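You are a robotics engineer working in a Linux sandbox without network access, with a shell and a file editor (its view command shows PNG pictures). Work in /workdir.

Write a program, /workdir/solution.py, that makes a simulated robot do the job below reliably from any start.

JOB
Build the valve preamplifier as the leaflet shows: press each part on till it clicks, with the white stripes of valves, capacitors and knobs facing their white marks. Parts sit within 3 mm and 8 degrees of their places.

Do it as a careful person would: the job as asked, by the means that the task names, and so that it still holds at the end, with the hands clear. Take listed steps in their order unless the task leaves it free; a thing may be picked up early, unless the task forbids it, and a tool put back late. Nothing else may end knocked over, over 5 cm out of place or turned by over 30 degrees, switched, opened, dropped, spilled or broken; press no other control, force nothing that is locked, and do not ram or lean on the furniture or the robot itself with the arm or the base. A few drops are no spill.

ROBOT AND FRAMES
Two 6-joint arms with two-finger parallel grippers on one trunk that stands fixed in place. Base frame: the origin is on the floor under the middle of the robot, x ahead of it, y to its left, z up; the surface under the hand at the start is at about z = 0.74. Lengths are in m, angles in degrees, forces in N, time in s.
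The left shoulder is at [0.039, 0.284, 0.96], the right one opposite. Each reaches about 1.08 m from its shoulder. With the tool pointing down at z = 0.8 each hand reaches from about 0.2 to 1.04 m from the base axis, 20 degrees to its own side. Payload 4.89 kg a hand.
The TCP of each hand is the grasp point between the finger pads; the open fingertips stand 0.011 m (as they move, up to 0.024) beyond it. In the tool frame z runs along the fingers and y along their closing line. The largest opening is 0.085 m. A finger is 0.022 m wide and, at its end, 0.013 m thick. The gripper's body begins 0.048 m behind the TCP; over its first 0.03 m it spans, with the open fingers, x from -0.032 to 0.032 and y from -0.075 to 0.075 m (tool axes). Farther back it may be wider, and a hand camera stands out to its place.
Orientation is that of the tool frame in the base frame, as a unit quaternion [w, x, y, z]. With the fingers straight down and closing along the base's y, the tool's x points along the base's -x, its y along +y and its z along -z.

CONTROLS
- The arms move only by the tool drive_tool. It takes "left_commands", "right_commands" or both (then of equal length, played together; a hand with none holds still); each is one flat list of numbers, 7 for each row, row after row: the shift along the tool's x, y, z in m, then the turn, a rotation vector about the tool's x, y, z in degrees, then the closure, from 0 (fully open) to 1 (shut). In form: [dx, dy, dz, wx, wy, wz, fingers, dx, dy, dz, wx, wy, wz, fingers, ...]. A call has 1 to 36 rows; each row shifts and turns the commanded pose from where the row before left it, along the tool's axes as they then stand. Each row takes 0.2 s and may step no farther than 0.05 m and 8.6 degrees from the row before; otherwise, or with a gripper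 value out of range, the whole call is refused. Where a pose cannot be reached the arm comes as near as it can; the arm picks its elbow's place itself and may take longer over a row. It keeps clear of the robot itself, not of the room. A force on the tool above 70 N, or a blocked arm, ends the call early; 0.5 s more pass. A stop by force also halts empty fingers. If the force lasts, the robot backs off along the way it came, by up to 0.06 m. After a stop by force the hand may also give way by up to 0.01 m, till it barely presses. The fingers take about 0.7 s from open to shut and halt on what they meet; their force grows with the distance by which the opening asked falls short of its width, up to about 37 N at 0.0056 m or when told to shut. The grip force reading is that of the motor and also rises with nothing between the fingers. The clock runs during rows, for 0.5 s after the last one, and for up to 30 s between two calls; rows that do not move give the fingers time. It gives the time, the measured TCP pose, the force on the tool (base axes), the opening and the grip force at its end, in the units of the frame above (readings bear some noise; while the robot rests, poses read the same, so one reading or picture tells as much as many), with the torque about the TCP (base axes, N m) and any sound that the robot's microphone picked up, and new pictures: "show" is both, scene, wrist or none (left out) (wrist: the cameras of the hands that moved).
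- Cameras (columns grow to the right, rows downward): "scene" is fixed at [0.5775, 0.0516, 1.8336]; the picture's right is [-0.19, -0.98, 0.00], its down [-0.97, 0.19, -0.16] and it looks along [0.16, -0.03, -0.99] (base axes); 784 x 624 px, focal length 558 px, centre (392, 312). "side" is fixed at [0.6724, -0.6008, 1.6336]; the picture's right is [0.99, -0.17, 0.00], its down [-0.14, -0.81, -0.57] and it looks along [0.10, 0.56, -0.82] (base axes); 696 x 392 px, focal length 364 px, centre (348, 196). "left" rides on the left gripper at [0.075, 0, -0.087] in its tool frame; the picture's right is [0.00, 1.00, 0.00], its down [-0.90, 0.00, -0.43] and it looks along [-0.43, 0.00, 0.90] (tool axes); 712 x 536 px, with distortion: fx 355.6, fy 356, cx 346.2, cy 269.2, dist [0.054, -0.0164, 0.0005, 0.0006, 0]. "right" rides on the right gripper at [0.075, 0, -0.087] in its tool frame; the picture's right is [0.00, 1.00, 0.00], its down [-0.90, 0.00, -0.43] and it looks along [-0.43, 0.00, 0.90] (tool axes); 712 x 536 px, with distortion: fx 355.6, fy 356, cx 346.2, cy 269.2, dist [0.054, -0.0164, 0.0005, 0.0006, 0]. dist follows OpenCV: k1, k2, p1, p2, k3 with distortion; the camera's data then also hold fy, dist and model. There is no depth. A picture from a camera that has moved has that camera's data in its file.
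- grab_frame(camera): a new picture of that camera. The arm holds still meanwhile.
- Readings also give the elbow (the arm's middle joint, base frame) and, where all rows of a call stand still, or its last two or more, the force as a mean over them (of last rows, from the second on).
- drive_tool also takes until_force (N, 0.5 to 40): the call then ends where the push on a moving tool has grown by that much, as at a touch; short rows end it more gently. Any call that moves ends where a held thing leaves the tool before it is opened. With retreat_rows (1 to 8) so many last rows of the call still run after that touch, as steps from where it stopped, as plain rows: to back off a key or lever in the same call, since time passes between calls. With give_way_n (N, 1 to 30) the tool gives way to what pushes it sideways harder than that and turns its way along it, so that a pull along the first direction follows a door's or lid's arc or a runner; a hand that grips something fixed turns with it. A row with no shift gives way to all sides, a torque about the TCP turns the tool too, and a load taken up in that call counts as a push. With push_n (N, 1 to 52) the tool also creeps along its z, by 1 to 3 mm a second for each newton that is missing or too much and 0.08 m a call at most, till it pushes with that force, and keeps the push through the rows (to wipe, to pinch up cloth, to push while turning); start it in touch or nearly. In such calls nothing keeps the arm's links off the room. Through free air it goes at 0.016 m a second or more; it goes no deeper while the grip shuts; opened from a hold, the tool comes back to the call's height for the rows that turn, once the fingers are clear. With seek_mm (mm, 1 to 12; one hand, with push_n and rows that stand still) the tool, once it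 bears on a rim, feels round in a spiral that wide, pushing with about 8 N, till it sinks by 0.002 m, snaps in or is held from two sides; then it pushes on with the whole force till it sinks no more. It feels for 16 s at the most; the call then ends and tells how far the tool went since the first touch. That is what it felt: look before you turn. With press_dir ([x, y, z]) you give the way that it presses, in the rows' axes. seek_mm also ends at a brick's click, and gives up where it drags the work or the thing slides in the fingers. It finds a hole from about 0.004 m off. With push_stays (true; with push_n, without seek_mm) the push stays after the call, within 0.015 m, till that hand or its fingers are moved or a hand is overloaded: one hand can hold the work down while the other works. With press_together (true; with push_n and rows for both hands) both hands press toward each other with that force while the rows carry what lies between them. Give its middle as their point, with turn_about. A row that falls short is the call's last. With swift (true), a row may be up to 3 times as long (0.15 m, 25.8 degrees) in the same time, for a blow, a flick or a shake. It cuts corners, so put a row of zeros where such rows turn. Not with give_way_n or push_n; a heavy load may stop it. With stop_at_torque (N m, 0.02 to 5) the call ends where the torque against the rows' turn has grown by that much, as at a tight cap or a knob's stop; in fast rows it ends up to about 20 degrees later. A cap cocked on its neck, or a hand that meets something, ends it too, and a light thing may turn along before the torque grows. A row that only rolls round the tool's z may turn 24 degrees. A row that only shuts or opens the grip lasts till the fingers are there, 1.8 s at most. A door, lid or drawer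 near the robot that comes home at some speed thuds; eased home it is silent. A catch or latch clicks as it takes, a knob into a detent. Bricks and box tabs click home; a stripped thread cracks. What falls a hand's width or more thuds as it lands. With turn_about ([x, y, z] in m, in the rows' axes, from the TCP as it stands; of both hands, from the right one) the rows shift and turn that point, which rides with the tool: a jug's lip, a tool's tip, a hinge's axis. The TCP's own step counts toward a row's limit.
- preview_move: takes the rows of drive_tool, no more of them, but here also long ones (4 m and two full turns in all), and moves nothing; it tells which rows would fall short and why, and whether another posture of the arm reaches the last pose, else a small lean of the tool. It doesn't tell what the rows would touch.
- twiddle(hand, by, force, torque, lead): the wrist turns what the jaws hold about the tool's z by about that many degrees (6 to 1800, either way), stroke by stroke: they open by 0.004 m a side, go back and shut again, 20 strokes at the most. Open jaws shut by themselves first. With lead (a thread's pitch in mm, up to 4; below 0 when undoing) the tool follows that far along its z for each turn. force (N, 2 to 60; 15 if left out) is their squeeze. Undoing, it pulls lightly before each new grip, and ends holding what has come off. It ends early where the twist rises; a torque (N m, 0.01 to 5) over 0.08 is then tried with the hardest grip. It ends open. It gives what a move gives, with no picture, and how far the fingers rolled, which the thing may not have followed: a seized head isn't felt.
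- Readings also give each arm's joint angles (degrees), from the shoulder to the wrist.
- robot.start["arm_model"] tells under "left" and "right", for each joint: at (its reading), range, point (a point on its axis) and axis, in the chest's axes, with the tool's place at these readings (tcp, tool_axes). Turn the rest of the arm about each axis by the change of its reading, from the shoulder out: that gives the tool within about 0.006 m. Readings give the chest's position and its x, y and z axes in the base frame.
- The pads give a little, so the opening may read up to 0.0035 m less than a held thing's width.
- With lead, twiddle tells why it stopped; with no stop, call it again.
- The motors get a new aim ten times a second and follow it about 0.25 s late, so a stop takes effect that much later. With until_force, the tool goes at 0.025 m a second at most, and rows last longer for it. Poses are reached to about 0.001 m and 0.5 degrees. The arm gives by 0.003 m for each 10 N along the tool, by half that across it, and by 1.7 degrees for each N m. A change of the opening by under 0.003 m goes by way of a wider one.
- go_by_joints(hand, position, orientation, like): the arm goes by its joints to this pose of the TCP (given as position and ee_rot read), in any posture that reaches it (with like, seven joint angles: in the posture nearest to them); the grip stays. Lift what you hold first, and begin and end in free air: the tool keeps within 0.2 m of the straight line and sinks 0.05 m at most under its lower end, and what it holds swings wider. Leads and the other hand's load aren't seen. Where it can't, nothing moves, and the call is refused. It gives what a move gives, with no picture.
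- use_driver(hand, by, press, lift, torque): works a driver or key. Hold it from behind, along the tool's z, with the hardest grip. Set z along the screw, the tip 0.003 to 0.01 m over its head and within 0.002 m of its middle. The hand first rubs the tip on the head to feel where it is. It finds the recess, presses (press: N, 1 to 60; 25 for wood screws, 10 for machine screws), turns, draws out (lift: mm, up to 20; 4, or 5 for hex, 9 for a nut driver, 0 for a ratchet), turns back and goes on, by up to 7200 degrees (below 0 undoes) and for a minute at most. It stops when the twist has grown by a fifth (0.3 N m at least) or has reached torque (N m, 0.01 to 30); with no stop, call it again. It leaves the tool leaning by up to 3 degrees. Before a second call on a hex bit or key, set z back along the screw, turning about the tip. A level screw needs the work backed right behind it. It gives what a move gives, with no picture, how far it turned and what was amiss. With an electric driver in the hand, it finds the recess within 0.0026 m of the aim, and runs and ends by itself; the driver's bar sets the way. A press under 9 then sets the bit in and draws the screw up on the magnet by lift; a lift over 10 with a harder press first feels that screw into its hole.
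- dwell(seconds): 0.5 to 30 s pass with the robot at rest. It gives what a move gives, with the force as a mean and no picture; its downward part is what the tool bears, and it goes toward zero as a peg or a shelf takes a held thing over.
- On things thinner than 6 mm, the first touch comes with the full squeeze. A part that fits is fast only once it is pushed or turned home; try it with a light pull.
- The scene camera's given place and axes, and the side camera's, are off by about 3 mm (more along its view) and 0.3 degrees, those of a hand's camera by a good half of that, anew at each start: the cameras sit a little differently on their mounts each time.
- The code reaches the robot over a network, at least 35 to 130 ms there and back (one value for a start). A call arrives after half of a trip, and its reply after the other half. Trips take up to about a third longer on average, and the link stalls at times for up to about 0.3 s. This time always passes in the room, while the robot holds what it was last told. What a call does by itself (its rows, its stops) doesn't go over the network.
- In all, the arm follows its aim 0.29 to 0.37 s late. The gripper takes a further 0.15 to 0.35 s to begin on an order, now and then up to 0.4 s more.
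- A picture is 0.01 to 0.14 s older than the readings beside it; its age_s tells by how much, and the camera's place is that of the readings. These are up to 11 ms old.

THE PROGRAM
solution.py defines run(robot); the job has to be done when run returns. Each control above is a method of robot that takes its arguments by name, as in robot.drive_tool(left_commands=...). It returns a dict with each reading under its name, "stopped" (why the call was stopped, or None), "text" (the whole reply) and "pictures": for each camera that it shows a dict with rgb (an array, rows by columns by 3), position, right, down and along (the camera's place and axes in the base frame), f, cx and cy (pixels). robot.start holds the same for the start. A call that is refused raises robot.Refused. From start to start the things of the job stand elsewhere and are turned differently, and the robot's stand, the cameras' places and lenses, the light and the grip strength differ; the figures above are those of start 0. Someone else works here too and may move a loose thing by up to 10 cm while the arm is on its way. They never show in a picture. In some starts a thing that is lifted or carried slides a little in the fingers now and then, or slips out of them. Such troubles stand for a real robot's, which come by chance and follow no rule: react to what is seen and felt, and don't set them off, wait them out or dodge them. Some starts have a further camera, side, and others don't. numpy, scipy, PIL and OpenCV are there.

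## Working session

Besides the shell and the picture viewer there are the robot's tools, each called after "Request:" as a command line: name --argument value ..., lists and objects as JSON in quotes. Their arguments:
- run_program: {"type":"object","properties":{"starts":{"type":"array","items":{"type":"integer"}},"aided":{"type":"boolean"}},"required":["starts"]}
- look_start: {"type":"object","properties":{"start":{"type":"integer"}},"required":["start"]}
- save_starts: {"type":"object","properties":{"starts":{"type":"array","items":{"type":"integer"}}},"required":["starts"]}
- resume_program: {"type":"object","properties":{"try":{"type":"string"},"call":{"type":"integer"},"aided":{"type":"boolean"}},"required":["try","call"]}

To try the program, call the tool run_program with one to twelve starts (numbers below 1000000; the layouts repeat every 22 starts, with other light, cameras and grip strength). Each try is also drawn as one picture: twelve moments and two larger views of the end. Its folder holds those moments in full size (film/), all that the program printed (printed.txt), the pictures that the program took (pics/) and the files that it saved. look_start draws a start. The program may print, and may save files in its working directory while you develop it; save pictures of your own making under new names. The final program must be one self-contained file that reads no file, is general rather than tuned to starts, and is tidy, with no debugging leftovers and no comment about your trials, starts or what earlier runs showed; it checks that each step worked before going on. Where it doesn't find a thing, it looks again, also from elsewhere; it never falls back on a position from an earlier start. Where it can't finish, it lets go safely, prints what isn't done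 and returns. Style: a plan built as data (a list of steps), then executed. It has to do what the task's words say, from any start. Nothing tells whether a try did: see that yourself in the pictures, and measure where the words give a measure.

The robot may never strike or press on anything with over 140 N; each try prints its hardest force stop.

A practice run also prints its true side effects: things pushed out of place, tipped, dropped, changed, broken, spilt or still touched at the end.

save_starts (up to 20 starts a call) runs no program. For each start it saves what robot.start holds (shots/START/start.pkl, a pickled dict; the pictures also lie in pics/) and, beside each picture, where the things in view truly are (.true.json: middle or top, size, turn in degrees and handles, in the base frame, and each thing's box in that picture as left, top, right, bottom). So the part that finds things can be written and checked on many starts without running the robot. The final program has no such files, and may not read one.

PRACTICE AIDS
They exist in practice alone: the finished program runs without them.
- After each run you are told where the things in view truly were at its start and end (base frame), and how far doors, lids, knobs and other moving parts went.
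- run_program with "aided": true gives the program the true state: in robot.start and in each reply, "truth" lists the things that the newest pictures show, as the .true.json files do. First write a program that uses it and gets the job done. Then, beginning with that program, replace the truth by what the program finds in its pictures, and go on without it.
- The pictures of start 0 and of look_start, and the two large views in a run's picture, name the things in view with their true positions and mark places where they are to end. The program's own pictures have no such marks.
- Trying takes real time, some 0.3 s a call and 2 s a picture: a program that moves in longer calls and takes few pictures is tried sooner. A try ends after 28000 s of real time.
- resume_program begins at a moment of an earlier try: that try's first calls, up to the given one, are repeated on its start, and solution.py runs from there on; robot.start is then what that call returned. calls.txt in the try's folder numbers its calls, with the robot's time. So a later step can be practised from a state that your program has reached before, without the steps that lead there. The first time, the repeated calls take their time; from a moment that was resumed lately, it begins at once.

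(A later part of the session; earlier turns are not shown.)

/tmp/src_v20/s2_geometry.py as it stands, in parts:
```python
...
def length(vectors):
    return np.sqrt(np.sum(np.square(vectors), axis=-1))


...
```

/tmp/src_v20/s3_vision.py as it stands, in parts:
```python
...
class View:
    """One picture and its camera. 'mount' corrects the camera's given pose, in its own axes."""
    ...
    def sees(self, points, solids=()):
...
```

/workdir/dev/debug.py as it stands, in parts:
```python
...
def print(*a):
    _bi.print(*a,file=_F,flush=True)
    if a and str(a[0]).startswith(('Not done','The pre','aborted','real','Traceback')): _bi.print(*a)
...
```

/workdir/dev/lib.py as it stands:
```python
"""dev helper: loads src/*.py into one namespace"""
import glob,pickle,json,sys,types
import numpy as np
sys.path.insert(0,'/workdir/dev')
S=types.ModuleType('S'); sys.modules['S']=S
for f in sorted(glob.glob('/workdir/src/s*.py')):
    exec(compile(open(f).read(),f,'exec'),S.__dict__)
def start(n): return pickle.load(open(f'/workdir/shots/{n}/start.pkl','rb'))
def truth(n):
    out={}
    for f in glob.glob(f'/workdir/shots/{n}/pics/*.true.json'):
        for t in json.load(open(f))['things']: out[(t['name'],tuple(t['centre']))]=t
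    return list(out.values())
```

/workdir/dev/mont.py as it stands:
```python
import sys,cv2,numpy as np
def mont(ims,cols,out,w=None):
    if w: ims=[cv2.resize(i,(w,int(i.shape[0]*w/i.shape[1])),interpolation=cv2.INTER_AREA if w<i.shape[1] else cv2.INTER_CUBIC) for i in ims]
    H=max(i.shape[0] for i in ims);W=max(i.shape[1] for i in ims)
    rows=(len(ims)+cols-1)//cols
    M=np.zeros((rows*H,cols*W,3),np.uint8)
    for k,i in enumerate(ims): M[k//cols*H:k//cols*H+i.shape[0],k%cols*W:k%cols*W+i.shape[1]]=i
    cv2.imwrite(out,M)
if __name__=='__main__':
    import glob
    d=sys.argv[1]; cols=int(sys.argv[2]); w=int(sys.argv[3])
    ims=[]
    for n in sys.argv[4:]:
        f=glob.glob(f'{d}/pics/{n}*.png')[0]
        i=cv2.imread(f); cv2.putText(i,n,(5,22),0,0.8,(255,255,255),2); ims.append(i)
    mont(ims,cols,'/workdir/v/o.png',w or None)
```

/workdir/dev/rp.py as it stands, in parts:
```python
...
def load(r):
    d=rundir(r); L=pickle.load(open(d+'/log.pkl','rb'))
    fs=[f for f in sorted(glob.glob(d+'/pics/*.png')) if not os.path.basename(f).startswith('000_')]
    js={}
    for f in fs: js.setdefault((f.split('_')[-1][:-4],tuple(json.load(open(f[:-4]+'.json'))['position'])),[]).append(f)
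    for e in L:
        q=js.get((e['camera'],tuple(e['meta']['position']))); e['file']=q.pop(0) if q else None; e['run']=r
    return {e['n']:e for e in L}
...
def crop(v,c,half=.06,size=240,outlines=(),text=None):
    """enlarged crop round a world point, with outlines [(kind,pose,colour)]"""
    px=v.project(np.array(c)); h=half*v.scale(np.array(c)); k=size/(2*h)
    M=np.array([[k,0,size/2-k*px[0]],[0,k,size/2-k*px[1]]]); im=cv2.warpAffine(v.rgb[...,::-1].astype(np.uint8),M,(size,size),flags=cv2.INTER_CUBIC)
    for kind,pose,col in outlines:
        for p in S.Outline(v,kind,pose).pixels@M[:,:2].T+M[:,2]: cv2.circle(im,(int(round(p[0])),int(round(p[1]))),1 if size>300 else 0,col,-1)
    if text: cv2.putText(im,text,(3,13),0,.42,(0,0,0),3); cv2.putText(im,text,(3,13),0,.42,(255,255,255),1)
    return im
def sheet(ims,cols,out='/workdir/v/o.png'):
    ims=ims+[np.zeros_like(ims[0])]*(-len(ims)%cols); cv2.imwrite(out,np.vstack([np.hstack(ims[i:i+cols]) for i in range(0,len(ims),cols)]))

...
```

Request:
run_program --starts '[245,246,247,248,249,250,251,252,253,254,255,256]'

```text
start 245: the program ran to its end; ended at 887 s after 316 calls; force stops 0; side effects: none; picture: runs/032_start245/film.png
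truly, at the start (base frame, m): preamp chassis middle [0.799, 0.032, 0.774], turned -91.0 degrees; valve middle [0.669, 0.134, 0.78], turned 137.0 degrees; valve shield middle [0.719, -0.307, 0.774], turned -43.0 degrees; valve middle [0.781, 0.246, 0.785], turned -116.0 degrees; valve shield middle [0.948, -0.21, 0.774], turned 82.0 degrees; valve middle [0.636, 0.217, 0.78], turned 134.0 degrees; valve shield middle [1.041, -0.288, 0.774], turned 60.0 degrees; transformer middle [0.939, 0.089, 0.774], turned -147.0 degrees; transformer middle [0.924, 0.243, 0.779], turned -97.0 degrees; capacitor middle [0.632, 0.003, 0.753], turned -63.0 degrees; capacitor middle [0.669, 0.451, 0.754], turned -14.0 degrees; large knob middle [0.896, -0.343, 0.75], turned 100.0 degrees; small knob middle [0.642, -0.236, 0.75], turned -147.0 degrees; small knob middle [0.892, -0.218, 0.75], turned -14.0 degrees; large knob middle [0.72, -0.165, 0.75], turned -51.0 degrees; valve board middle [0.817, 0.281, 0.748], turned -91.0 degrees
truly, at the end (base frame, m): preamp chassis middle [0.799, 0.031, 0.774], turned -91.0 degrees; valve middle [0.851, 0.03, 0.838], turned -92.0 degrees; valve shield middle [0.851, 0.03, 0.828], turned 15.0 degrees; valve middle [0.852, 0.088, 0.838], turned -91.0 degrees; valve shield middle [0.852, 0.088, 0.828], turned 140.0 degrees; valve middle [0.849, -0.028, 0.838], turned -90.0 degrees; valve shield middle [0.849, -0.028, 0.828], turned 113.0 degrees; transformer middle [0.853, 0.148, 0.832], turned 89.0 degrees; transformer middle [0.848, -0.088, 0.832], turned -91.0 degrees; capacitor middle [0.793, -0.056, 0.824], turned -91.0 degrees; capacitor middle [0.797, 0.119, 0.824], turned -91.0 degrees; large knob middle [0.74, -0.079, 0.807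], turned -90.0 degrees; small knob middle [0.744, 0.073, 0.807], turned -90.0 degrees; small knob middle [0.742, -0.007, 0.807], turned -92.0 degrees; large knob middle [0.745, 0.145, 0.807], turned -91.0 degrees
Setback: the right arm was stopped on its way
The preamplifier is built.

start 246: the program ran to its end; ended at 874 s after 302 calls; force stops 0; side effects: none; picture: runs/032_start246/film.png
truly, at the start (base frame, m): preamp chassis middle [0.798, -0.073, 0.774], turned -90.0 degrees; valve middle [0.652, -0.028, 0.78], turned -116.0 degrees; valve shield middle [0.832, -0.424, 0.774], turned -135.0 degrees; valve middle [1.011, -0.093, 0.78], turned 12.0 degrees; valve shield middle [0.721, -0.367, 0.774], turned 171.0 degrees; valve middle [0.946, -0.032, 0.78], turned 147.0 degrees; valve shield middle [0.664, -0.11, 0.774], turned 81.0 degrees; transformer middle [0.681, 0.319, 0.774], turned 123.0 degrees; transformer middle [0.918, 0.134, 0.779], turned -96.0 degrees; capacitor middle [0.667, 0.06, 0.754], turned 143.0 degrees; capacitor middle [0.832, 0.327, 0.754], turned 85.0 degrees; large knob middle [0.802, -0.336, 0.75], turned -144.0 degrees; small knob middle [0.939, -0.135, 0.75], turned -62.0 degrees; small knob middle [0.886, -0.301, 0.75], turned 100.0 degrees; large knob middle [0.637, -0.275, 0.75], turned -136.0 degrees; valve board middle [0.81, 0.17, 0.748], turned -90.0 degrees
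truly, at the end (base frame, m): preamp chassis middle [0.797, -0.073, 0.774], turned -90.0 degrees; valve middle [0.849, -0.073, 0.838], turned -89.0 degrees; valve shield middle [0.85, -0.015, 0.828], turned -60.0 degrees; valve middle [0.85, -0.016, 0.838], turned -90.0 degrees; valve shield middle [0.849, -0.131, 0.828], turned -144.0 degrees; valve middle [0.849, -0.13, 0.838], turned -91.0 degrees; valve shield middle [0.849, -0.073, 0.828], turned 111.0 degrees; transformer middle [0.85, 0.045, 0.832], turned 90.0 degrees; transformer middle [0.849, -0.191, 0.832], turned -90.0 degrees; capacitor middle [0.793, -0.161, 0.824], turned -90.0 degrees; capacitor middle [0.794, 0.015, 0.824], turned -90.0 degrees; large knob middle [0.741, -0.185, 0.807], turned -90.0 degrees; small knob middle [0.742, -0.033, 0.807], turned -90.0 degrees; small knob middle [0.741, -0.113, 0.807], turned -90.0 degrees; large knob middle [0.742, 0.039, 0.807], turned -89.0 degrees
The preamplifier is built.

start 247: the program ran to its end; ended at 822 s after 284 calls; force stops 0; side effects: none; picture: runs/032_start247/film.png
truly, at the start (base frame, m): preamp chassis middle [0.88, -0.125, 0.774], turned 97.0 degrees; valve middle [0.719, -0.112, 0.78], turned 82.0 degrees; valve shield middle [1.043, -0.298, 0.774], turned -158.0 degrees; valve middle [0.724, 0.28, 0.78], turned -49.0 degrees; valve shield middle [0.983, -0.38, 0.774], turned 120.0 degrees; valve middle [0.867, 0.108, 0.785], turned -52.0 degrees; valve shield middle [0.649, -0.359, 0.774], turned 147.0 degrees; transformer middle [0.879, 0.307, 0.774], turned 88.0 degrees; transformer middle [0.94, 0.113, 0.779], turned -93.0 degrees; capacitor middle [0.663, 0.218, 0.754], turned 131.0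 degrees; capacitor middle [0.644, 0.056, 0.754], turned -138.0 degrees; large knob middle [0.686, -0.049, 0.75], turned 109.0 degrees; small knob middle [0.759, -0.319, 0.75], turned -45.0 degrees; small knob middle [0.724, -0.368, 0.75], turned 83.0 degrees; large knob middle [0.648, -0.199, 0.75], turned 89.0 degrees; valve board middle [0.83, 0.142, 0.748], turned -87.0 degrees
truly, at the end (base frame, m): preamp chassis middle [0.88, -0.125, 0.774], turned 97.0 degrees; valve middle [0.828, -0.132, 0.838], turned 97.0 degrees; valve shield middle [0.822, -0.074, 0.828], turned 149.0 degrees; valve middle [0.821, -0.074, 0.838], turned 97.0 degrees; valve shield middle [0.835, -0.189, 0.828], turned -173.0 degrees; valve middle [0.836, -0.189, 0.838], turned 97.0 degrees; valve shield middle [0.829, -0.131, 0.828], turned -161.0 degrees; transformer middle [0.843, -0.249, 0.832], turned 97.0 degrees; transformer middle [0.815, -0.014, 0.832], turned -83.0 degrees; capacitor middle [0.874, -0.037, 0.824], turned 97.0 degrees; capacitor middle [0.895, -0.212, 0.824], turned 97.0 degrees; large knob middle [0.949, -0.23, 0.807], turned 96.0 degrees; small knob middle [0.931, -0.079, 0.807], turned 97.0 degrees; small knob middle [0.941, -0.159, 0.807], turned 98.0 degrees; large knob middle [0.923, -0.008, 0.807], turned 97.0 degrees
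The preamplifier is built.

start 248: the program ran to its end; ended at 918 s after 341 calls; force stops 0; side effects: none; picture: runs/032_start248/film.png
truly, at the start (base frame, m): preamp chassis middle [0.85, -0.03, 0.774], turned -90.0 degrees; valve middle [0.997, 0.002, 0.78], turned -126.0 degrees; valve shield middle [0.714, -0.107, 0.774], turned 90.0 degrees; valve middle [0.769, 0.342, 0.78], turned -111.0 degrees; valve shield middle [0.769, -0.241, 0.774], turned -18.0 degrees; valve middle [0.841, 0.351, 0.78], turned -6.0 degrees; valve shield middle [0.873, -0.401, 0.774], turned -107.0 degrees; transformer middle [0.939, 0.379, 0.774], turned -100.0 degrees; transformer middle [1.0, -0.133, 0.774], turned 171.0 degrees; capacitor middle [0.677, 0.107, 0.753], turned 83.0 degrees; capacitor middle [0.715, 0.029, 0.753], turned -99.0 degrees; large knob middle [0.681, -0.346, 0.75], turned 172.0 degrees; small knob middle [0.728, -0.006, 0.75], turned -169.0 degrees; small knob middle [0.694, -0.204, 0.75], turned 160.0 degrees; large knob middle [1.066, -0.277, 0.75], turned 117.0 degrees; valve board middle [0.86, 0.22, 0.748], turned -90.0 degrees
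truly, at the end (base frame, m): preamp chassis middle [0.85, -0.03, 0.774], turned -90.0 degrees; valve middle [0.902, -0.03, 0.838], turned -90.0 degrees; valve shield middle [0.902, -0.03, 0.828], turned 135.0 degrees; valve middle [0.902, -0.089, 0.838], turned -89.0 degrees; valve shield middle [0.902, 0.028, 0.828], turned -48.0 degrees; valve middle [0.902, 0.028, 0.838], turned -89.0 degrees; valve shield middle [0.902, -0.088, 0.828], turned -32.0 degrees; transformer middle [0.902, 0.088, 0.832], turned 90.0 degrees; transformer middle [0.902, -0.148, 0.832], turned -90.0 degrees; capacitor middle [0.846, 0.058, 0.823], turned -90.0 degrees; capacitor middle [0.845, -0.119, 0.824], turned -90.0 degrees; large knob middle [0.794, 0.082, 0.807], turned -90.0 degrees; small knob middle [0.794, 0.01, 0.807], turned -91.0 degrees; small knob middle [0.794, -0.07, 0.807], turned -90.0 degrees; large knob middle [0.794, -0.142, 0.807], turned -89.0 degrees
The preamplifier is built.

start 249: the program ran to its end; ended at 869 s after 301 calls; force stops 0; side effects: none; picture: runs/032_start249/film.png
truly, at the start (base frame, m): preamp chassis middle [0.803, -0.02, 0.774], turned -86.0 degrees; valve middle [1.0, 0.087, 0.78], turned -6.0 degrees; valve shield middle [0.734, -0.441, 0.774], turned -158.0 degrees; valve middle [0.654, 0.019, 0.78], turned -39.0 degrees; valve shield middle [0.905, -0.32, 0.774], turned 66.0 degrees; valve middle [1.001, 0.032, 0.78], turned 156.0 degrees; valve shield middle [0.928, -0.237, 0.774], turned 104.0 degrees; transformer middle [0.98, -0.058, 0.774], turned -65.0 degrees; transformer middle [0.669, 0.341, 0.774], turned 52.0 degrees; capacitor middle [0.642, 0.289, 0.754], turned 10.0 degrees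; capacitor middle [0.841, 0.35, 0.754], turned -56.0 degrees; large knob middle [0.861, -0.238, 0.75], turned -58.0 degrees; small knob middle [0.667, -0.247, 0.75], turned -148.0 degrees; small knob middle [0.741, -0.235, 0.75], turned -14.0 degrees; large knob middle [0.662, -0.085, 0.75], turned -16.0 degrees; valve board middle [0.81, 0.22, 0.748], turned -90.0 degrees
truly, at the end (base frame, m): preamp chassis middle [0.802, -0.02, 0.774], turned -86.0 degrees; valve middle [0.851, 0.041, 0.838], turned -87.0 degrees; valve shield middle [0.854, -0.017, 0.828], turned -80.0 degrees; valve middle [0.854, -0.016, 0.838], turned -87.0 degrees; valve shield middle [0.851, 0.041, 0.828], turned 130.0 degrees; valve middle [0.858, -0.075, 0.838], turned -86.0 degrees; valve shield middle [0.858, -0.075, 0.828], turned 168.0 degrees; transformer middle [0.847, 0.1, 0.832], turned -86.0 degrees; transformer middle [0.862, -0.135, 0.832], turned 94.0 degrees; capacitor middle [0.793, 0.068, 0.824], turned -86.0 degrees; capacitor middle [0.804, -0.108, 0.824], turned -86.0 degrees; large knob middle [0.74, 0.088, 0.807], turned -86.0 degrees; small knob middle [0.744, 0.016, 0.807], turned -85.0 degrees; small knob middle [0.749, -0.063, 0.807], turned -87.0 degrees; large knob middle [0.754, -0.135, 0.807], turned -86.0 degrees
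Setback: the fingers did not close on the black knob
The preamplifier is built.

start 250: the program ran to its end; ended at 830 s after 327 calls; force stops 0; side effects: none; picture: runs/032_start250/film.png
truly, at the start (base frame, m): preamp chassis middle [0.785, -0.156, 0.774], turned -88.0 degrees; valve middle [0.65, -0.054, 0.78], turned -111.0 degrees; valve shield middle [0.719, -0.393, 0.774], turned 39.0 degrees; valve middle [1.012, 0.004, 0.78], turned -111.0 degrees; valve shield middle [0.909, -0.476, 0.774], turned -72.0 degrees; valve middle [0.75, 0.305, 0.78], turned 26.0 degrees; valve shield middle [0.855, -0.364, 0.774], turned 54.0 degrees; transformer middle [0.927, 0.265, 0.774], turned -170.0 degrees; transformer middle [0.985, -0.123, 0.774], turned -65.0 degrees; capacitor middle [0.774, 0.27, 0.754], turned -101.0 degrees; capacitor middle [0.783, 0.23, 0.754], turned 75.0 degrees; large knob middle [0.665, -0.481, 0.75], turned 90.0 degrees; small knob middle [0.647, -0.391, 0.75], turned 147.0 degrees; small knob middle [0.638, -0.202, 0.75], turned -96.0 degrees; large knob middle [0.927, -0.232, 0.75], turned 89.0 degrees; valve board middle [0.81, 0.12, 0.748], turned -90.0 degrees
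truly, at the end (base frame, m): preamp chassis middle [0.785, -0.156, 0.774], turned -88.0 degrees; valve middle [0.836, -0.154, 0.838], turned -87.0 degrees; valve shield middle [0.839, -0.212, 0.828], turned 101.0 degrees; valve middle [0.839, -0.212, 0.838], turned -87.0 degrees; valve shield middle [0.836, -0.154, 0.828], turned -9.0 degrees; valve middle [0.834, -0.095, 0.838], turned -88.0 degrees; valve shield middle [0.834, -0.096, 0.828], turned 102.0 degrees; transformer middle [0.832, -0.036, 0.832], turned 92.0 degrees; transformer middle [0.841, -0.271, 0.832], turned -88.0 degrees; capacitor middle [0.777, -0.068, 0.824], turned -88.0 degrees; capacitor middle [0.784, -0.244, 0.824], turned -88.0 degrees; large knob middle [0.724, -0.046, 0.807], turned -88.0 degrees; small knob middle [0.73, -0.198, 0.807], turned -87.0 degrees; small knob middle [0.727, -0.118, 0.807], turned -88.0 degrees; large knob middle [0.733, -0.27, 0.807], turned -87.0 degrees
The preamplifier is built.

start 251: the program ran to its end; ended at 974 s after 358 calls; force stops 0; side effects: none; picture: runs/032_start251/film.png
truly, at the start (base frame, m): preamp chassis middle [0.856, -0.133, 0.774], turned -1.0 degrees; valve middle [0.652, -0.106, 0.78], turned -37.0 degrees; valve shield middle [0.747, -0.453, 0.774], turned 70.0 degrees; valve middle [0.812, 0.236, 0.78], turned 123.0 degrees; valve shield middle [0.967, -0.513, 0.774], turned 17.0 degrees; valve middle [0.659, -0.241, 0.78], turned -152.0 degrees; valve shield middle [0.821, -0.289, 0.774], turned 45.0 degrees; transformer middle [0.831, 0.147, 0.779], turned -77.0 degrees; transformer middle [0.727, 0.28, 0.774], turned -22.0 degrees; capacitor middle [0.621, -0.053, 0.753], turned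 -56.0 degrees; capacitor middle [1.011, 0.146, 0.754], turned -24.0 degrees; large knob middle [0.948, -0.402, 0.75], turned -17.0 degrees; small knob middle [0.748, -0.333, 0.75], turned -161.0 degrees; small knob middle [0.683, -0.302, 0.75], turned 152.0 degrees; large knob middle [0.8, -0.548, 0.75], turned 120.0 degrees; valve board middle [0.789, 0.107, 0.748], turned -85.0 degrees
truly, at the end (base frame, m): preamp chassis middle [0.856, -0.133, 0.774], turned -1.0 degrees; valve middle [0.858, -0.08, 0.838], turned -2.0 degrees; valve shield middle [0.799, -0.08, 0.828], turned 98.0 degrees; valve middle [0.799, -0.08, 0.838], turned 0.0 degrees; valve shield middle [0.915, -0.082, 0.828], turned 45.0 degrees; valve middle [0.916, -0.082, 0.838], turned -1.0 degrees; valve shield middle [0.857, -0.081, 0.828], turned 59.0 degrees; transformer middle [0.739, -0.079, 0.832], turned -1.0 degrees; transformer middle [0.975, -0.083, 0.832], turned 179.0 degrees; capacitor middle [0.768, -0.135, 0.823], turned -1.0 degrees; capacitor middle [0.944, -0.139, 0.824], turned -1.0 degrees; large knob middle [0.743, -0.187, 0.807], turned -2.0 degrees; small knob middle [0.815, -0.188, 0.807], turned -1.0 degrees; small knob middle [0.895, -0.19, 0.807], turned -1.0 degrees; large knob middle [0.967, -0.191, 0.807], turned -2.0 degrees
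Setback: the right arm was stopped on its way
Setback: the right arm was stopped on its way
Setback: the right arm was stopped on its way
The preamplifier is built.

start 252: the program ran to its end; ended at 1111 s after 421 calls; force stops 0; side effects: none; picture: runs/032_start252/film.png
truly, at the start (base frame, m): preamp chassis middle [0.842, 0.084, 0.774], turned 179.0 degrees; valve middle [0.685, -0.082, 0.78], turned 20.0 degrees; valve shield middle [0.77, -0.101, 0.774], turned 136.0 degrees; valve middle [0.636, 0.226, 0.78], turned 56.0 degrees; valve shield middle [0.877, -0.139, 0.774], turned -163.0 degrees; valve middle [0.794, 0.495, 0.78], turned 167.0 degrees; valve shield middle [0.686, -0.259, 0.774], turned -91.0 degrees; transformer middle [0.855, 0.356, 0.779], turned -82.0 degrees; transformer middle [0.94, 0.474, 0.774], turned 109.0 degrees; capacitor middle [0.645, 0.327, 0.754], turned -1.0 degrees; capacitor middle [0.768, 0.415, 0.754], turned -58.0 degrees; large knob middle [0.943, -0.117, 0.75], turned 86.0 degrees; small knob middle [0.652, -0.032, 0.75], turned -13.0 degrees; small knob middle [0.918, -0.235, 0.75], turned 3.0 degrees; large knob middle [0.801, -0.215, 0.75], turned 13.0 degrees; valve board middle [0.81, 0.32, 0.748], turned -90.0 degrees
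truly, at the end (base frame, m): preamp chassis middle [0.842, 0.084, 0.774], turned 179.0 degrees; valve middle [0.783, 0.033, 0.838], turned -180.0 degrees; valve shield middle [0.841, 0.032, 0.828], turned 151.0 degrees; valve middle [0.899, 0.031, 0.838], turned 178.0 degrees; valve shield middle [0.783, 0.033, 0.828], turned -149.0 degrees; valve middle [0.841, 0.033, 0.838], turned 179.0 degrees; valve shield middle [0.899, 0.031, 0.828], turned -62.0 degrees; transformer middle [0.96, 0.03, 0.832], turned 179.0 degrees; transformer middle [0.723, 0.035, 0.832], turned 179.0 degrees; capacitor middle [0.93, 0.086, 0.824], turned 179.0 degrees; capacitor middle [0.754, 0.09, 0.823], turned 179.0 degrees; large knob middle [0.731, 0.142, 0.807], turned 180.0 degrees; small knob middle [0.883, 0.139, 0.807], turned 180.0 degrees; small knob middle [0.803, 0.141, 0.807], turned 178.0 degrees; large knob middle [0.955, 0.138, 0.807], turned 179.0 degrees
Setback: the right arm was stopped on its way
The preamplifier is built.

start 253: the program ran to its end; ended at 796 s after 278 calls; force stops 0; side effects: none; picture: runs/032_start253/film.png
truly, at the start (base frame, m): preamp chassis middle [0.795, -0.13, 0.774], turned -90.0 degrees; valve middle [0.656, 0.017, 0.78], turned 49.0 degrees; valve shield middle [0.973, -0.439, 0.774], turned 14.0 degrees; valve middle [0.772, 0.092, 0.785], turned -117.0 degrees; valve shield middle [0.937, -0.127, 0.774], turned 159.0 degrees; valve middle [0.988, 0.041, 0.78], turned -39.0 degrees; valve shield middle [0.657, -0.239, 0.774], turned -59.0 degrees; transformer middle [0.739, 0.288, 0.774], turned 159.0 degrees; transformer middle [0.978, -0.037, 0.774], turned 28.0 degrees; capacitor middle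 [0.667, 0.24, 0.753], turned -160.0 degrees; capacitor middle [0.993, 0.11, 0.754], turned 99.0 degrees; large knob middle [0.864, -0.342, 0.75], turned -165.0 degrees; small knob middle [0.895, -0.408, 0.75], turned -159.0 degrees; small knob middle [0.686, -0.342, 0.75], turned -22.0 degrees; large knob middle [0.693, -0.535, 0.75], turned 136.0 degrees; valve board middle [0.808, 0.127, 0.748], turned -92.0 degrees
truly, at the end (base frame, m): preamp chassis middle [0.795, -0.13, 0.774], turned -90.0 degrees; valve middle [0.847, -0.071, 0.838], turned -91.0 degrees; valve shield middle [0.847, -0.071, 0.828], turned 89.0 degrees; valve middle [0.847, -0.129, 0.838], turned -89.0 degrees; valve shield middle [0.847, -0.187, 0.828], turned -111.0 degrees; valve middle [0.847, -0.187, 0.838], turned -89.0 degrees; valve shield middle [0.847, -0.129, 0.828], turned -13.0 degrees; transformer middle [0.846, -0.011, 0.832], turned 90.0 degrees; transformer middle [0.847, -0.247, 0.832], turned -90.0 degrees; capacitor middle [0.791, -0.042, 0.824], turned -90.0 degrees; capacitor middle [0.791, -0.218, 0.823], turned -90.0 degrees; large knob middle [0.739, -0.242, 0.807], turned -91.0 degrees; small knob middle [0.739, -0.09, 0.807], turned -90.0 degrees; small knob middle [0.739, -0.17, 0.807], turned -90.0 degrees; large knob middle [0.738, -0.018, 0.807], turned -89.0 degrees
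The preamplifier is built.

start 254: the program ran to its end; ended at 5756 s after 1143 calls; force stops 0; side effects: none; picture: runs/032_start254/film.png
truly, at the start (base frame, m): preamp chassis middle [0.798, -0.102, 0.774], turned -93.0 degrees; valve middle [0.993, -0.119, 0.78], turned -48.0 degrees; valve shield middle [0.883, -0.351, 0.774], turned -83.0 degrees; valve middle [0.63, -0.047, 0.78], turned -101.0 degrees; valve shield middle [0.648, -0.236, 0.774], turned -57.0 degrees; valve middle [0.961, -0.006, 0.78], turned -16.0 degrees; valve shield middle [0.912, -0.516, 0.774], turned -150.0 degrees; transformer middle [1.076, 0.158, 0.774], turned 147.0 degrees; transformer middle [0.752, 0.301, 0.774], turned -50.0 degrees; capacitor middle [0.671, 0.026, 0.754], turned -93.0 degrees; capacitor middle [0.775, 0.206, 0.771], turned -60.0 degrees; large knob middle [0.731, -0.319, 0.75], turned -23.0 degrees; small knob middle [0.642, -0.125, 0.75], turned 131.0 degrees; small knob middle [0.714, -0.459, 0.75], turned -103.0 degrees; large knob middle [0.979, -0.207, 0.75], turned -124.0 degrees; valve board middle [0.81, 0.17, 0.748], turned -90.0 degrees
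truly, at the end (base frame, m): preamp chassis middle [0.798, -0.102, 0.774], turned -93.0 degrees; valve middle [0.849, -0.104, 0.838], turned -92.0 degrees; valve shield middle [0.846, -0.163, 0.828], turned -41.0 degrees; valve middle [0.846, -0.163, 0.838], turned -93.0 degrees; valve shield middle [0.853, -0.047, 0.828], turned -76.0 degrees; valve middle [0.853, -0.046, 0.838], turned -93.0 degrees; valve shield middle [0.85, -0.105, 0.828], turned -93.0 degrees; transformer middle [0.855, 0.012, 0.832], turned 87.0 degrees; transformer middle [0.843, -0.223, 0.832], turned -93.0 degrees; capacitor middle [0.671, 0.026, 0.754], turned -93.0 degrees; capacitor middle [0.798, -0.014, 0.824], turned -93.0 degrees; large knob middle [0.748, 0.013, 0.807], turned -93.0 degrees; small knob middle [0.74, -0.139, 0.807], turned -94.0 degrees; small knob middle [0.744, -0.059, 0.807], turned -94.0 degrees; large knob middle [0.736, -0.211, 0.807], turned -92.0 degrees
Setback: right capacitor takes too many moves
Setback: right capacitor takes too many moves
Setback: right capacitor takes too many moves
Setback: right capacitor takes too many moves
Setback: right capacitor takes too many moves
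Setback: right capacitor takes too many moves
Setback: right capacitor takes too many moves
Setback: right capacitor takes too many moves
Setback: right capacitor takes too many moves
Setback: right capacitor takes too many moves
Setback: right capacitor takes too many moves
Setback: right capacitor takes too many moves
Setback: right capacitor takes too many moves
Setback: right capacitor takes too many moves
Setback: right capacitor takes too many moves
Setback: right capacitor takes too many moves
Setback: right capacitor takes too many moves
Setback: right capacitor takes too many moves
Setback: right capacitor takes too many moves
Setback: right capacitor takes too many moves
Setback: right capacitor takes too many moves
Setback: right capacitor takes too many moves
Setback: right capacitor takes too many moves
Setback: right capacitor takes too many moves
Not done: right capacitor

start 255: the program ran to its end; ended at 921 s after 329 calls; force stops 0; side effects: none; picture: runs/032_start255/film.png
truly, at the start (base frame, m): preamp chassis middle [0.824, -0.096, 0.774], turned 180.0 degrees; valve middle [0.906, 0.25, 0.78], turned -106.0 degrees; valve shield middle [0.731, -0.36, 0.774], turned 84.0 degrees; valve middle [0.797, 0.224, 0.78], turned -117.0 degrees; valve shield middle [0.835, -0.315, 0.774], turned 8.0 degrees; valve middle [0.622, -0.033, 0.78], turned 154.0 degrees; valve shield middle [0.844, -0.496, 0.774], turned 48.0 degrees; transformer middle [0.855, 0.156, 0.779], turned -82.0 degrees; transformer middle [1.008, 0.155, 0.774], turned -96.0 degrees; capacitor middle [0.679, 0.254, 0.754], turned -89.0 degrees; capacitor middle [1.03, -0.018, 0.754], turned -170.0 degrees; large knob middle [0.965, -0.522,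 0.75], turned 112.0 degrees; small knob middle [0.652, -0.281, 0.75], turned -2.0 degrees; small knob middle [0.741, -0.288, 0.75], turned 46.0 degrees; large knob middle [0.982, -0.392, 0.75], turned 16.0 degrees; valve board middle [0.81, 0.12, 0.748], turned -90.0 degrees
truly, at the end (base frame, m): preamp chassis middle [0.823, -0.096, 0.774], turned 180.0 degrees; valve middle [0.765, -0.147, 0.838], turned -180.0 degrees; valve shield middle [0.765, -0.147, 0.828], turned 99.0 degrees; valve middle [0.88, -0.148, 0.838], turned 179.0 degrees; valve shield middle [0.881, -0.148, 0.828], turned 23.0 degrees; valve middle [0.823, -0.148, 0.838], turned 179.0 degrees; valve shield middle [0.823, -0.148, 0.828], turned 78.0 degrees; transformer middle [0.941, -0.149, 0.832], turned 0.0 degrees; transformer middle [0.705, -0.147, 0.832], turned 180.0 degrees; capacitor middle [0.735, -0.091, 0.824], turned 180.0 degrees; capacitor middle [0.911, -0.093, 0.824], turned 180.0 degrees; large knob middle [0.936, -0.041, 0.807], turned 180.0 degrees; small knob middle [0.784, -0.039, 0.807], turned 179.0 degrees; small knob middle [0.864, -0.04, 0.807], turned 179.0 degrees; large knob middle [0.712, -0.039, 0.807], turned 180.0 degrees
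The preamplifier is built.

start 256: the program ran to its end; ended at 911 s after 338 calls; force stops 0; side effects: none; picture: runs/032_start256/film.png
truly, at the start (base frame, m): preamp chassis middle [0.793, 0.035, 0.774], turned -89.0 degrees; valve middle [0.644, 0.17, 0.78], turned 82.0 degrees; valve shield middle [1.088, -0.217, 0.774], turned 23.0 degrees; valve middle [0.696, 0.416, 0.78], turned 121.0 degrees; valve shield middle [0.868, -0.197, 0.774], turned -153.0 degrees; valve middle [0.634, 0.304, 0.78], turned 3.0 degrees; valve shield middle [0.701, -0.216, 0.774], turned -145.0 degrees; transformer middle [0.835, 0.404, 0.774], turned -168.0 degrees; transformer middle [0.946, 0.049, 0.774], turned -103.0 degrees; capacitor middle [0.635, 0.046, 0.754], turned -20.0 degrees; capacitor middle [0.939, 0.157, 0.754], turned 20.0 degrees; large knob middle [0.708, -0.312, 0.75], turned -52.0 degrees; small knob middle [0.665, -0.067, 0.75], turned -61.0 degrees; small knob middle [0.951, -0.122, 0.75], turned 131.0 degrees; large knob middle [0.98, -0.054, 0.75], turned -18.0 degrees; valve board middle [0.81, 0.27, 0.748], turned -90.0 degrees
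truly, at the end (base frame, m): preamp chassis middle [0.793, 0.035, 0.774], turned -89.0 degrees; valve middle [0.844, 0.094, 0.838], turned -89.0 degrees; valve shield middle [0.846, -0.022, 0.828], turned 68.0 degrees; valve middle [0.846, -0.022, 0.838], turned -89.0 degrees; valve shield middle [0.845, 0.036, 0.828], turned -85.0 degrees; valve middle [0.845, 0.036, 0.838], turned -90.0 degrees; valve shield middle [0.844, 0.094, 0.828], turned -174.0 degrees; transformer middle [0.843, 0.154, 0.832], turned 91.0 degrees; transformer middle [0.847, -0.082, 0.832], turned 91.0 degrees; capacitor middle [0.79, -0.053, 0.824], turned -89.0 degrees; capacitor middle [0.787, 0.123, 0.823], turned -89.0 degrees; large knob middle [0.735, 0.146, 0.807], turned -89.0 degrees; small knob middle [0.736, 0.074, 0.807], turned -90.0 degrees; small knob middle [0.737, -0.006, 0.807], turned -89.0 degrees; large knob middle [0.738, -0.078, 0.807], turned -90.0 degrees
The preamplifier is built.
```

```bash
cd /workdir; d=runs/032_start254; ls $d/pics/*.png | wc -l; head -3 $d/calls.txt | cut -c1-200; grep -n "grab_frame" $d/calls.txt | sed -n 48,85p | cut -c1-80 | paste - - | cut -c1-150; sed -n 90,210p src/s5_bench.py
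```

```text
469
1 3.4 s drive_tool
2 6.0 s drive_tool
3 6.1 s grab_frame
239:239 691.7 s grab_frame	241:241 704.2 s grab_frame
243:243 717.6 s grab_frame	245:245 731.8 s grab_frame
247:247 746.9 s grab_frame	249:249 760.5 s grab_frame
251:251 774.8 s grab_frame	253:253 789.8 s grab_frame
255:255 805.7 s grab_frame	257:257 820.6 s grab_frame
259:259 835.0 s grab_frame	261:261 848.8 s grab_frame
263:263 863.5 s grab_frame	265:265 878.2 s grab_frame
267:267 893.4 s grab_frame	269:269 908.7 s grab_frame
272:272 918.2 s grab_frame	274:274 938.0 s grab_frame
276:276 953.5 s grab_frame	278:278 968.0 s grab_frame
280:280 981.0 s grab_frame	282:282 994.0 s grab_frame
284:284 1008.1 s grab_frame	286:286 1022.3 s grab_frame
288:288 1037.0 s grab_frame	290:290 1052.7 s grab_frame
292:292 1070.0 s grab_frame	294:294 1086.0 s grab_frame
296:296 1100.4 s grab_frame	298:298 1114.4 s grab_frame
300:300 1127.3 s grab_frame	302:302 1140.7 s grab_frame
304:304 1154.4 s grab_frame	307:307 1163.6 s grab_frame
309:309 1187.1 s grab_frame	311:311 1199.9 s grab_frame
313:313 1215.2 s grab_frame	315:315 1228.5 s grab_frame
        if share < 0.55 or (distance > 0.38 and not is_overview):
            return part
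        spread = part.spread + view.spread(part.centre) + 0.001 ** 2 * np.eye(2)
        is_vague = max(distance, part.seen_from) > 0.5 and not (kind.is_round and part.is_upright)
        tries = [search(view, kind, twisted(part.pose, np.r_[np.zeros(5), np.radians(yaw)], part.centre), 0.012, solids, spread)
                 for yaw in ((-12.0, -6.0, 0.0, 6.0, 12.0) if is_vague else (0.0,))]
        score, pose = settle(view, kind, max(tries, key=lambda item: item[0])[1], solids)
        if distance < CLOSE and share > 0.8 and (score < SURE or not part.knows_stance):
            score, pose = self.reconsider(view, part, pose, solids)
        if distance < CLOSE and (score < (FOUND if kind.is_round else 0.88) or not Thing(kind, pose).is_upright):
            lean_score, lean_pose = leaning_fit(view, Thing(kind, pose), solids, self.solids(part))
            if lean_score > max(score + 0.03, SURE) and (share > 0.8 or is_same_stance(kind, lean_pose, pose)):
                score, pose = lean_score, restance(part, lean_pose, pose)
        if score < LOST and share > 0.8:
            self.loose.remove(part)
            if part.seen_from > 0.5 and not is_overview:
                self.phantoms.append((part, view.eye))
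            return None
        shown = Thing(kind, pose, distance, view.spread(part.centre) / share ** 4)
        if score > FOUND and not is_overview:
            if strangeness(shown.centre - part.centre, spread) > 4.0 and share > 0.8:
                part.forget()
            blend(part, shown)
            if distance < CLOSE:
                read_marks(view, part, pose, solids)
        return shown

    def reconsider(self, view, part, pose, solids):
        """Lets a close view decide how a part stands or lies; gives the match and the pose that it favours."""
        kind = part.kind
        score, best, lead = likeliest_stance(view, Thing(kind, pose), self.slabs(), solids, kind in self.upset)
        if not is_same_stance(kind, best, pose) and (score < NEW or (part.knows_stance and lead < 0.1)):
            return settle(view, kind, pose, solids)
        best = restance(part, best, pose)
        part.certainty += lead * (score > FOUND)
        return score, best

    def discover(self, view, free, odds, region=1.0):
        """Adds the missing parts that show where the picture is free, and marks those places as taken."""
        for colour in dict.fromkeys(kind.colour for kind in KINDS):
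            kinds = [kind for kind in KINDS if kind.colour == colour]
            if all(self.missing(kind) <= 0 for kind in kinds):
                continue
            solids = self.solids(self.board)
            where = free * region * (table_mask(view, self.table, (0.0,), -0.006) if colour == 'dark' else 1.0)
            found = [fit for kind in kinds for fit in find_parts(view, kind, where, self.slabs(), solids, odds)]
            for score, kind, pose in sorted(found, key=lambda fit: -fit[0]):
                part = Thing(kind, pose)
                part.seen_from, part.spread = length(part.centre - view.eye), view.spread(part.centre)
                part.looks = [eye for old, eye in self.phantoms if old.kind is kind and length(old.centre - part.centre) < 0.01]
                if score > NEW and sample(free * region, view.project(part.centre)) > 0.5 and self.has_room_for(part):
                    self.loose.append(part)
                    view.blot(free, part.solids())
                    if part.seen_from < CLOSE:
                        read_marks(view, part, pose, solids)

    def look_round_valves(self, view):
        """Adds a missing shield that has dropped over one of the mounted valves."""
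        for step in self.open_steps(SHIELD):
            seat, solids = self.seat(step), self.solids()
            if self.missing(SHIELD) > 0 and all(length((part.centre - seat[:3, 3])[:2]) > 0.03 for part in self.loose):
                guesses = [(shifted(seat, rise * Z), 0.0) for rise in (0.0, SHIELD.entry)]
                for score, _, pose in best_fits(view, SHIELD, guesses, 0.004, solids, 1):
                    if score > NEW and Outline(view, SHIELD, pose, solids).share > 0.55:
                        self.loose.append(Thing(SHIELD, pose))

    def has_room_for(self, part):
        """Whether a newly seen part can be real. Close looks outvote far ones."""
        axis = apply(part.pose, np.linspace(0.25, 0.75, 3)[:, None] * part.kind.height * Z)
        if self.table.distance(part.centre) > 0.02:
            return False
        if any(solid.distance(axis).min() < 0.4 * min(part.kind.half[0], 0.015) for solid in self.solids()):
            return False
        if part.seen_from > 0.5 and len(part.looks) > 1:
            return False
        if self.missing(part.kind) <= 0:
            rivals = [other for other in self.loose if other.kind is part.kind and other.seen_from > 0.5]
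            if part.seen_from > CLOSE or not rivals:
                return False
            self.loose = [other for other in self.loose if other not in rivals]
        return True


def restance(part, pose, old):
    """A newly fitted pose, named like the old one if it is the same stance; if not, the part is doubted afresh."""
    kind = part.kind
    if not is_same_stance(kind, pose, old):
        part.forget()
        part.pose = pose
        return pose
    pose = pose if pose[:3, 2] @ old[:3, 2] > 0.0 else flipped(kind, pose)
    return spun(pose, bearing(old[:3, 0] @ pose[:3, :3]) if kind.is_round else 180.0 * (old[:3, 0] @ pose[:3, 0] < 0.0))


def blend(part, shown):
    """Moves a part toward where a view shows it, as far as that view is the surer."""
    gain = part.spread @ np.linalg.inv(part.spread + shown.spread)
    centre = part.centre + np.r_[gain @ (shown.centre - part.centre)[:2], 0.0]
    if shown.seen_from < 1.25 * part.seen_from:
        part.pose, centre[2] = shown.pose, shown.centre[2]
    part.pose = shifted(part.pose, centre - part.centre)
    part.spread = part.spread - gain @ part.spread + 0.0005 ** 2 * np.eye(2)
    part.seen_from = min(part.seen_from, shown.seen_from)


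def read_marks(view, part, pose, solids):
    """Turns a part's frame so that it agrees with the end and the stripe that the view shows at this pose.

    The stripe stays in doubt while looks disagree about it.
    """
    kind, verdict = part.kind, end_verdict(view, part.kind, pose, solids)
    if verdict is False:
        part.pose, pose = flipped(kind, part.pose), flipped(kind, pose)
    part.knows_top |= verdict is not None
    angle, blank = stripe_angle(view, kind, pose, solids) if kind.is_marked else (0.0, [])
    part.blank_sides += blank
    if angle is not None:
        part.pose, part.knows_face = spun(part.pose, angle), not part.knows_face or abs(wrapped(angle)) < 30.0
        part.knows_top |= kind in KNOBS
    if kind is CAPACITOR and np.all(angle_between(part.unseen_sides, X) > 20.0):
        part.knows_face = False
```

View /workdir/runs/032_start254/film.png

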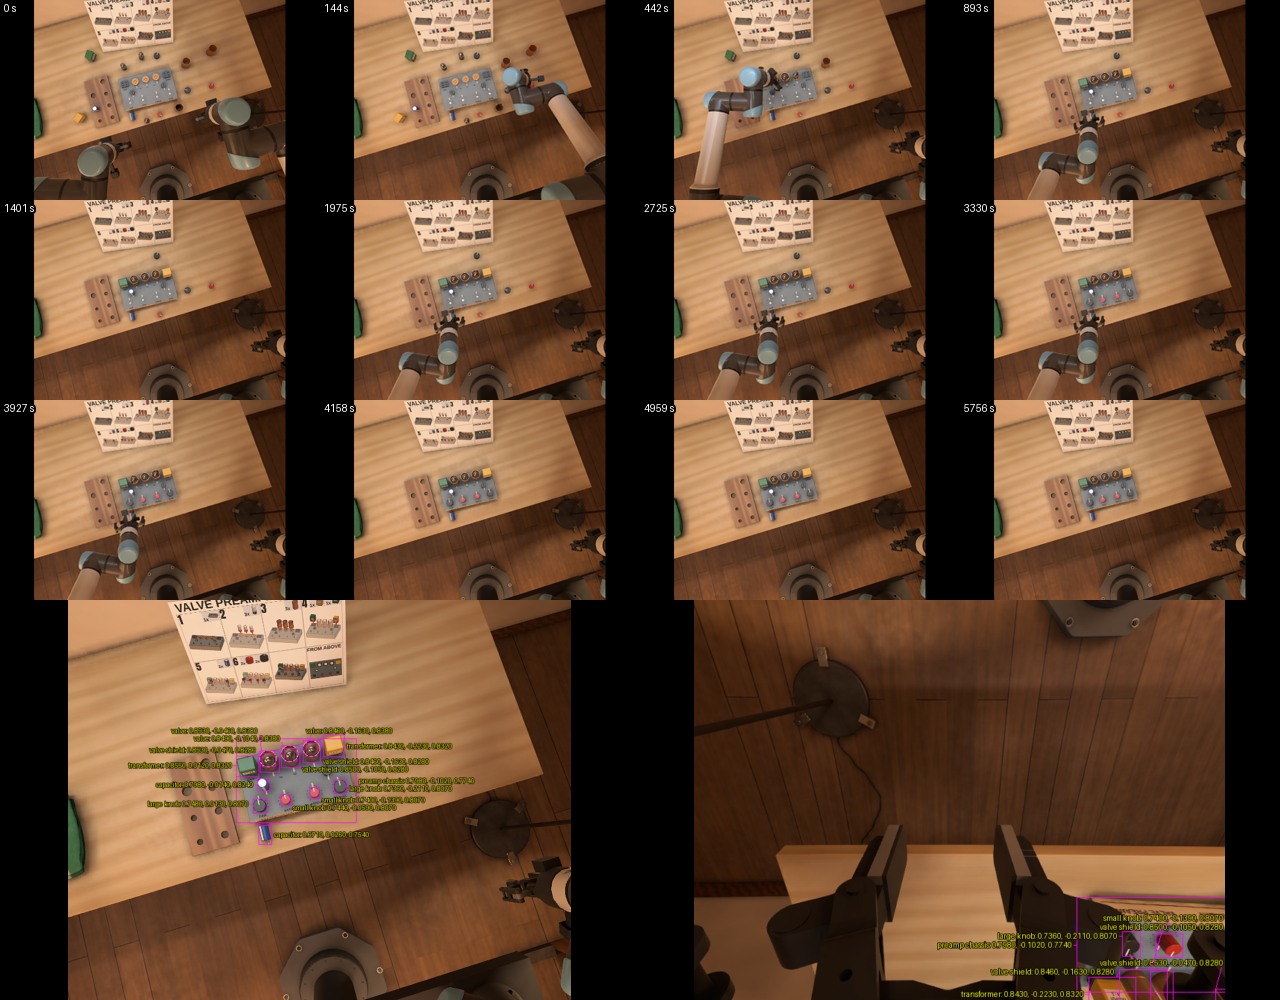

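```bash
cd /workdir; d=runs/032_start254; grep -n "class Thing" -A75 src/s2_geometry.py | cut -d- -f2- | grep -v '^$' | head -75; dev/dv <<'E'
from rp import *
d='/workdir/runs/032_start254/pics/'
fs=sorted(glob.glob(d+'*.png'))
sel=[f for f in fs if 46<=int(os.path.basename(f)[:3])<=70]
for f in sel:
    m=json.load(open(f[:-4]+'.json')); print(os.path.basename(f),np.round(m['position'],4),np.round(m['along'],2))
ims=[]
for f in sel[:24]:
    m=json.load(open(f[:-4]+'.json')); v=S.View(dict(m,rgb=cv2.imread(f)[...,::-1]))
    c=np.array([.671,.026,.754])
    if v.sees(c[None])[0] and 'scene' not in f: ims.append(crop(v,c,.05,260,text=os.path.basename(f)))
sheet(ims[:12],6)
E
```

```text
131:class Thing:
    kind: Kind
    pose: np.ndarray
    seen_from: float = np.inf      # distance of the nearest look at it
    spread: np.ndarray = field(default_factory=lambda: 0.005 ** 2 * np.eye(2))     # covariance of its x and y
    certainty: float = 0.0         # by how much, in all, close looks have favoured its stance over any other
    knows_top: bool = False        # which end is its top
    knows_face: bool = False       # which way its stripe points
    blank_sides: list = field(default_factory=list)   # directions from which no stripe showed
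    looks: list = field(default_factory=list)         # places from which it was inspected
    snags: list = field(default_factory=list)         # tool poses at which the hand failed to get hold of it
    setbacks: int = 0
    nudges: int = 0
    @property
    def centre(self):
        return apply(self.pose, [0.0, 0.0, self.kind.height / 2])
    @property
    def is_upright(self):
        return self.pose[2, 2] > 0.98
    @property
    def is_lying(self):
        return abs(self.pose[2, 2]) < 0.5
    @property
    def knows_stance(self):
        return self.certainty > 0.15
    @property
    def is_known(self):
        return self.seen_from < CLOSE and self.knows_stance and self.knows_top and self.knows_face
    @property
    def unseen_sides(self):
        """Directions round it, in its frame, from which it has not yet been searched for its stripe."""
        sides, blanks = radial(np.arange(0.0, 360.0, 15.0)), np.reshape(self.blank_sides, (-1, 3)) @ self.pose[:3, :3]
        return sides[np.all(sides @ blanks.T < np.cos(np.radians(4.0)), axis=1)]
    def is_under(self, point):
        return np.all(np.abs(local(self.pose, point)[:2]) < self.kind.half)
    def forget(self):
        """Doubts all but its rough place."""
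        self.seen_from, self.spread, self.certainty = np.inf, 0.005 ** 2 * np.eye(2), 0.0
        self.knows_top, self.knows_face, self.blank_sides, self.looks = False, False, [], self.looks[-1:]
    def solids(self):
        kind = self.kind
        solids = [Solid(self.pose, kind.half, 0.0, kind.height, kind.is_round)]
        if kind.pins:
            solids.append(Solid(self.pose, [0.005 if kind is CAPACITOR else 0.009] * 2, -kind.pins, 0.0, True))
        if kind is CHASSIS:
            halves = {VALVE: (0.0195, 0.0195), INPUT: (0.023, 0.017), OUTPUT: (0.023, 0.017),
                      CAPACITOR: (0.0135, 0.0135), RED_KNOB: (0.004, 0.004), BLACK_KNOB: (0.004, 0.004)}
            solids += [Solid(self.pose @ pose_at([*step.seat[:2], 0.0]), halves[step.kind], DECK,
                             SOCKET_TOP, step.kind.is_round) for step in PLAN if step.kind in halves]
        return solids
    def skin(self, spacing=0.008):
        return np.vstack([solid.skin(spacing) for solid in self.solids()])
def solids_of(things):
    return [solid for thing in things for solid in thing.solids()]
def clearance(points, radii, solids, enough=0.03):
    """For each set of balls (sets x balls x 3), its least distance to the table and the solids."""
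    axes, reach = np.ascontiguousarray(np.moveaxis(points, -1, 0)), radii + enough
    gaps = np.minimum((axes[2] - radii).min(axis=1) - TABLE, enough)
    low, high = (axes - reach).min(axis=2).T, (axes + reach).max(axis=2).T
    for solid in solids:
        centre, extent = solid.centre, solid.extent
        sets = np.nonzero(np.all((centre + extent > low) & (centre - extent < high), axis=1))[0]
048_right.png [ 0.7316 -0.1612  0.9251] [-0.48  0.55 -0.68]
050_right.png [ 1.0081 -0.2346  0.9532] [-0.14  0.12 -0.98]
053_right.png [ 0.7454 -0.2375  0.9663] [-0.43 -0.01 -0.9 ]
055_right.png [ 0.8792 -0.3353  0.9809] [ 0.01 -0.08 -1.  ]
058_right.png [ 0.7118 -0.4402  0.9606] [-0.01 -0.08 -1.  ]
060_right.png [ 0.9091 -0.496   0.9812] [ 0.01 -0.08 -1.  ]
063_right.png [ 0.9088 -0.1932  0.9366] [ 0.63  0.53 -0.57]
070_right.png [ 0.7355 -0.0986  0.9949] [ 0.82 -0.04 -0.57]
```

View /workdir/v/o.png

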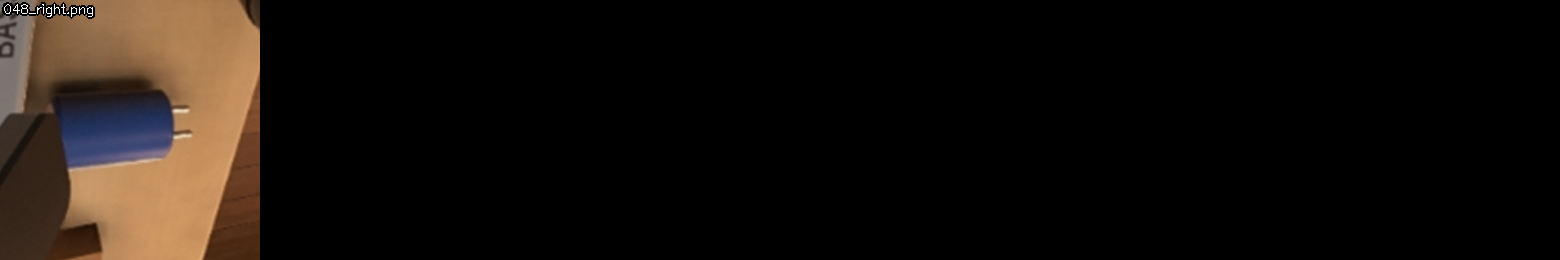

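```bash
cd /workdir; dev/dv <<'E'
from rp import *
d='/workdir/runs/032_start254/pics/'
fs=sorted(glob.glob(d+'*.png'),key=lambda f:int(os.path.basename(f).split('_')[0]))
ims=[]; c=np.array([.671,.026,.754])
for f in fs:
    n=int(os.path.basename(f).split('_')[0])
    if n>256 or 'scene' in f or 'side' in f or n==0: continue
    m=json.load(open(f[:-4]+'.json')); v=S.View(dict(m,rgb=cv2.imread(f)[...,::-1]))
    if v.sees(c[None])[0] and S.length(c-v.eye)<.31:
        ims.append(crop(v,c,.05,220,text=os.path.basename(f)[:-4]+' %.2f'%S.length(c-v.eye)))
        if n>225: print(n,np.round(m['position'],4),np.round(m['along'],2))
sheet(ims[:28],7)
E
```

```text
(no output)
```

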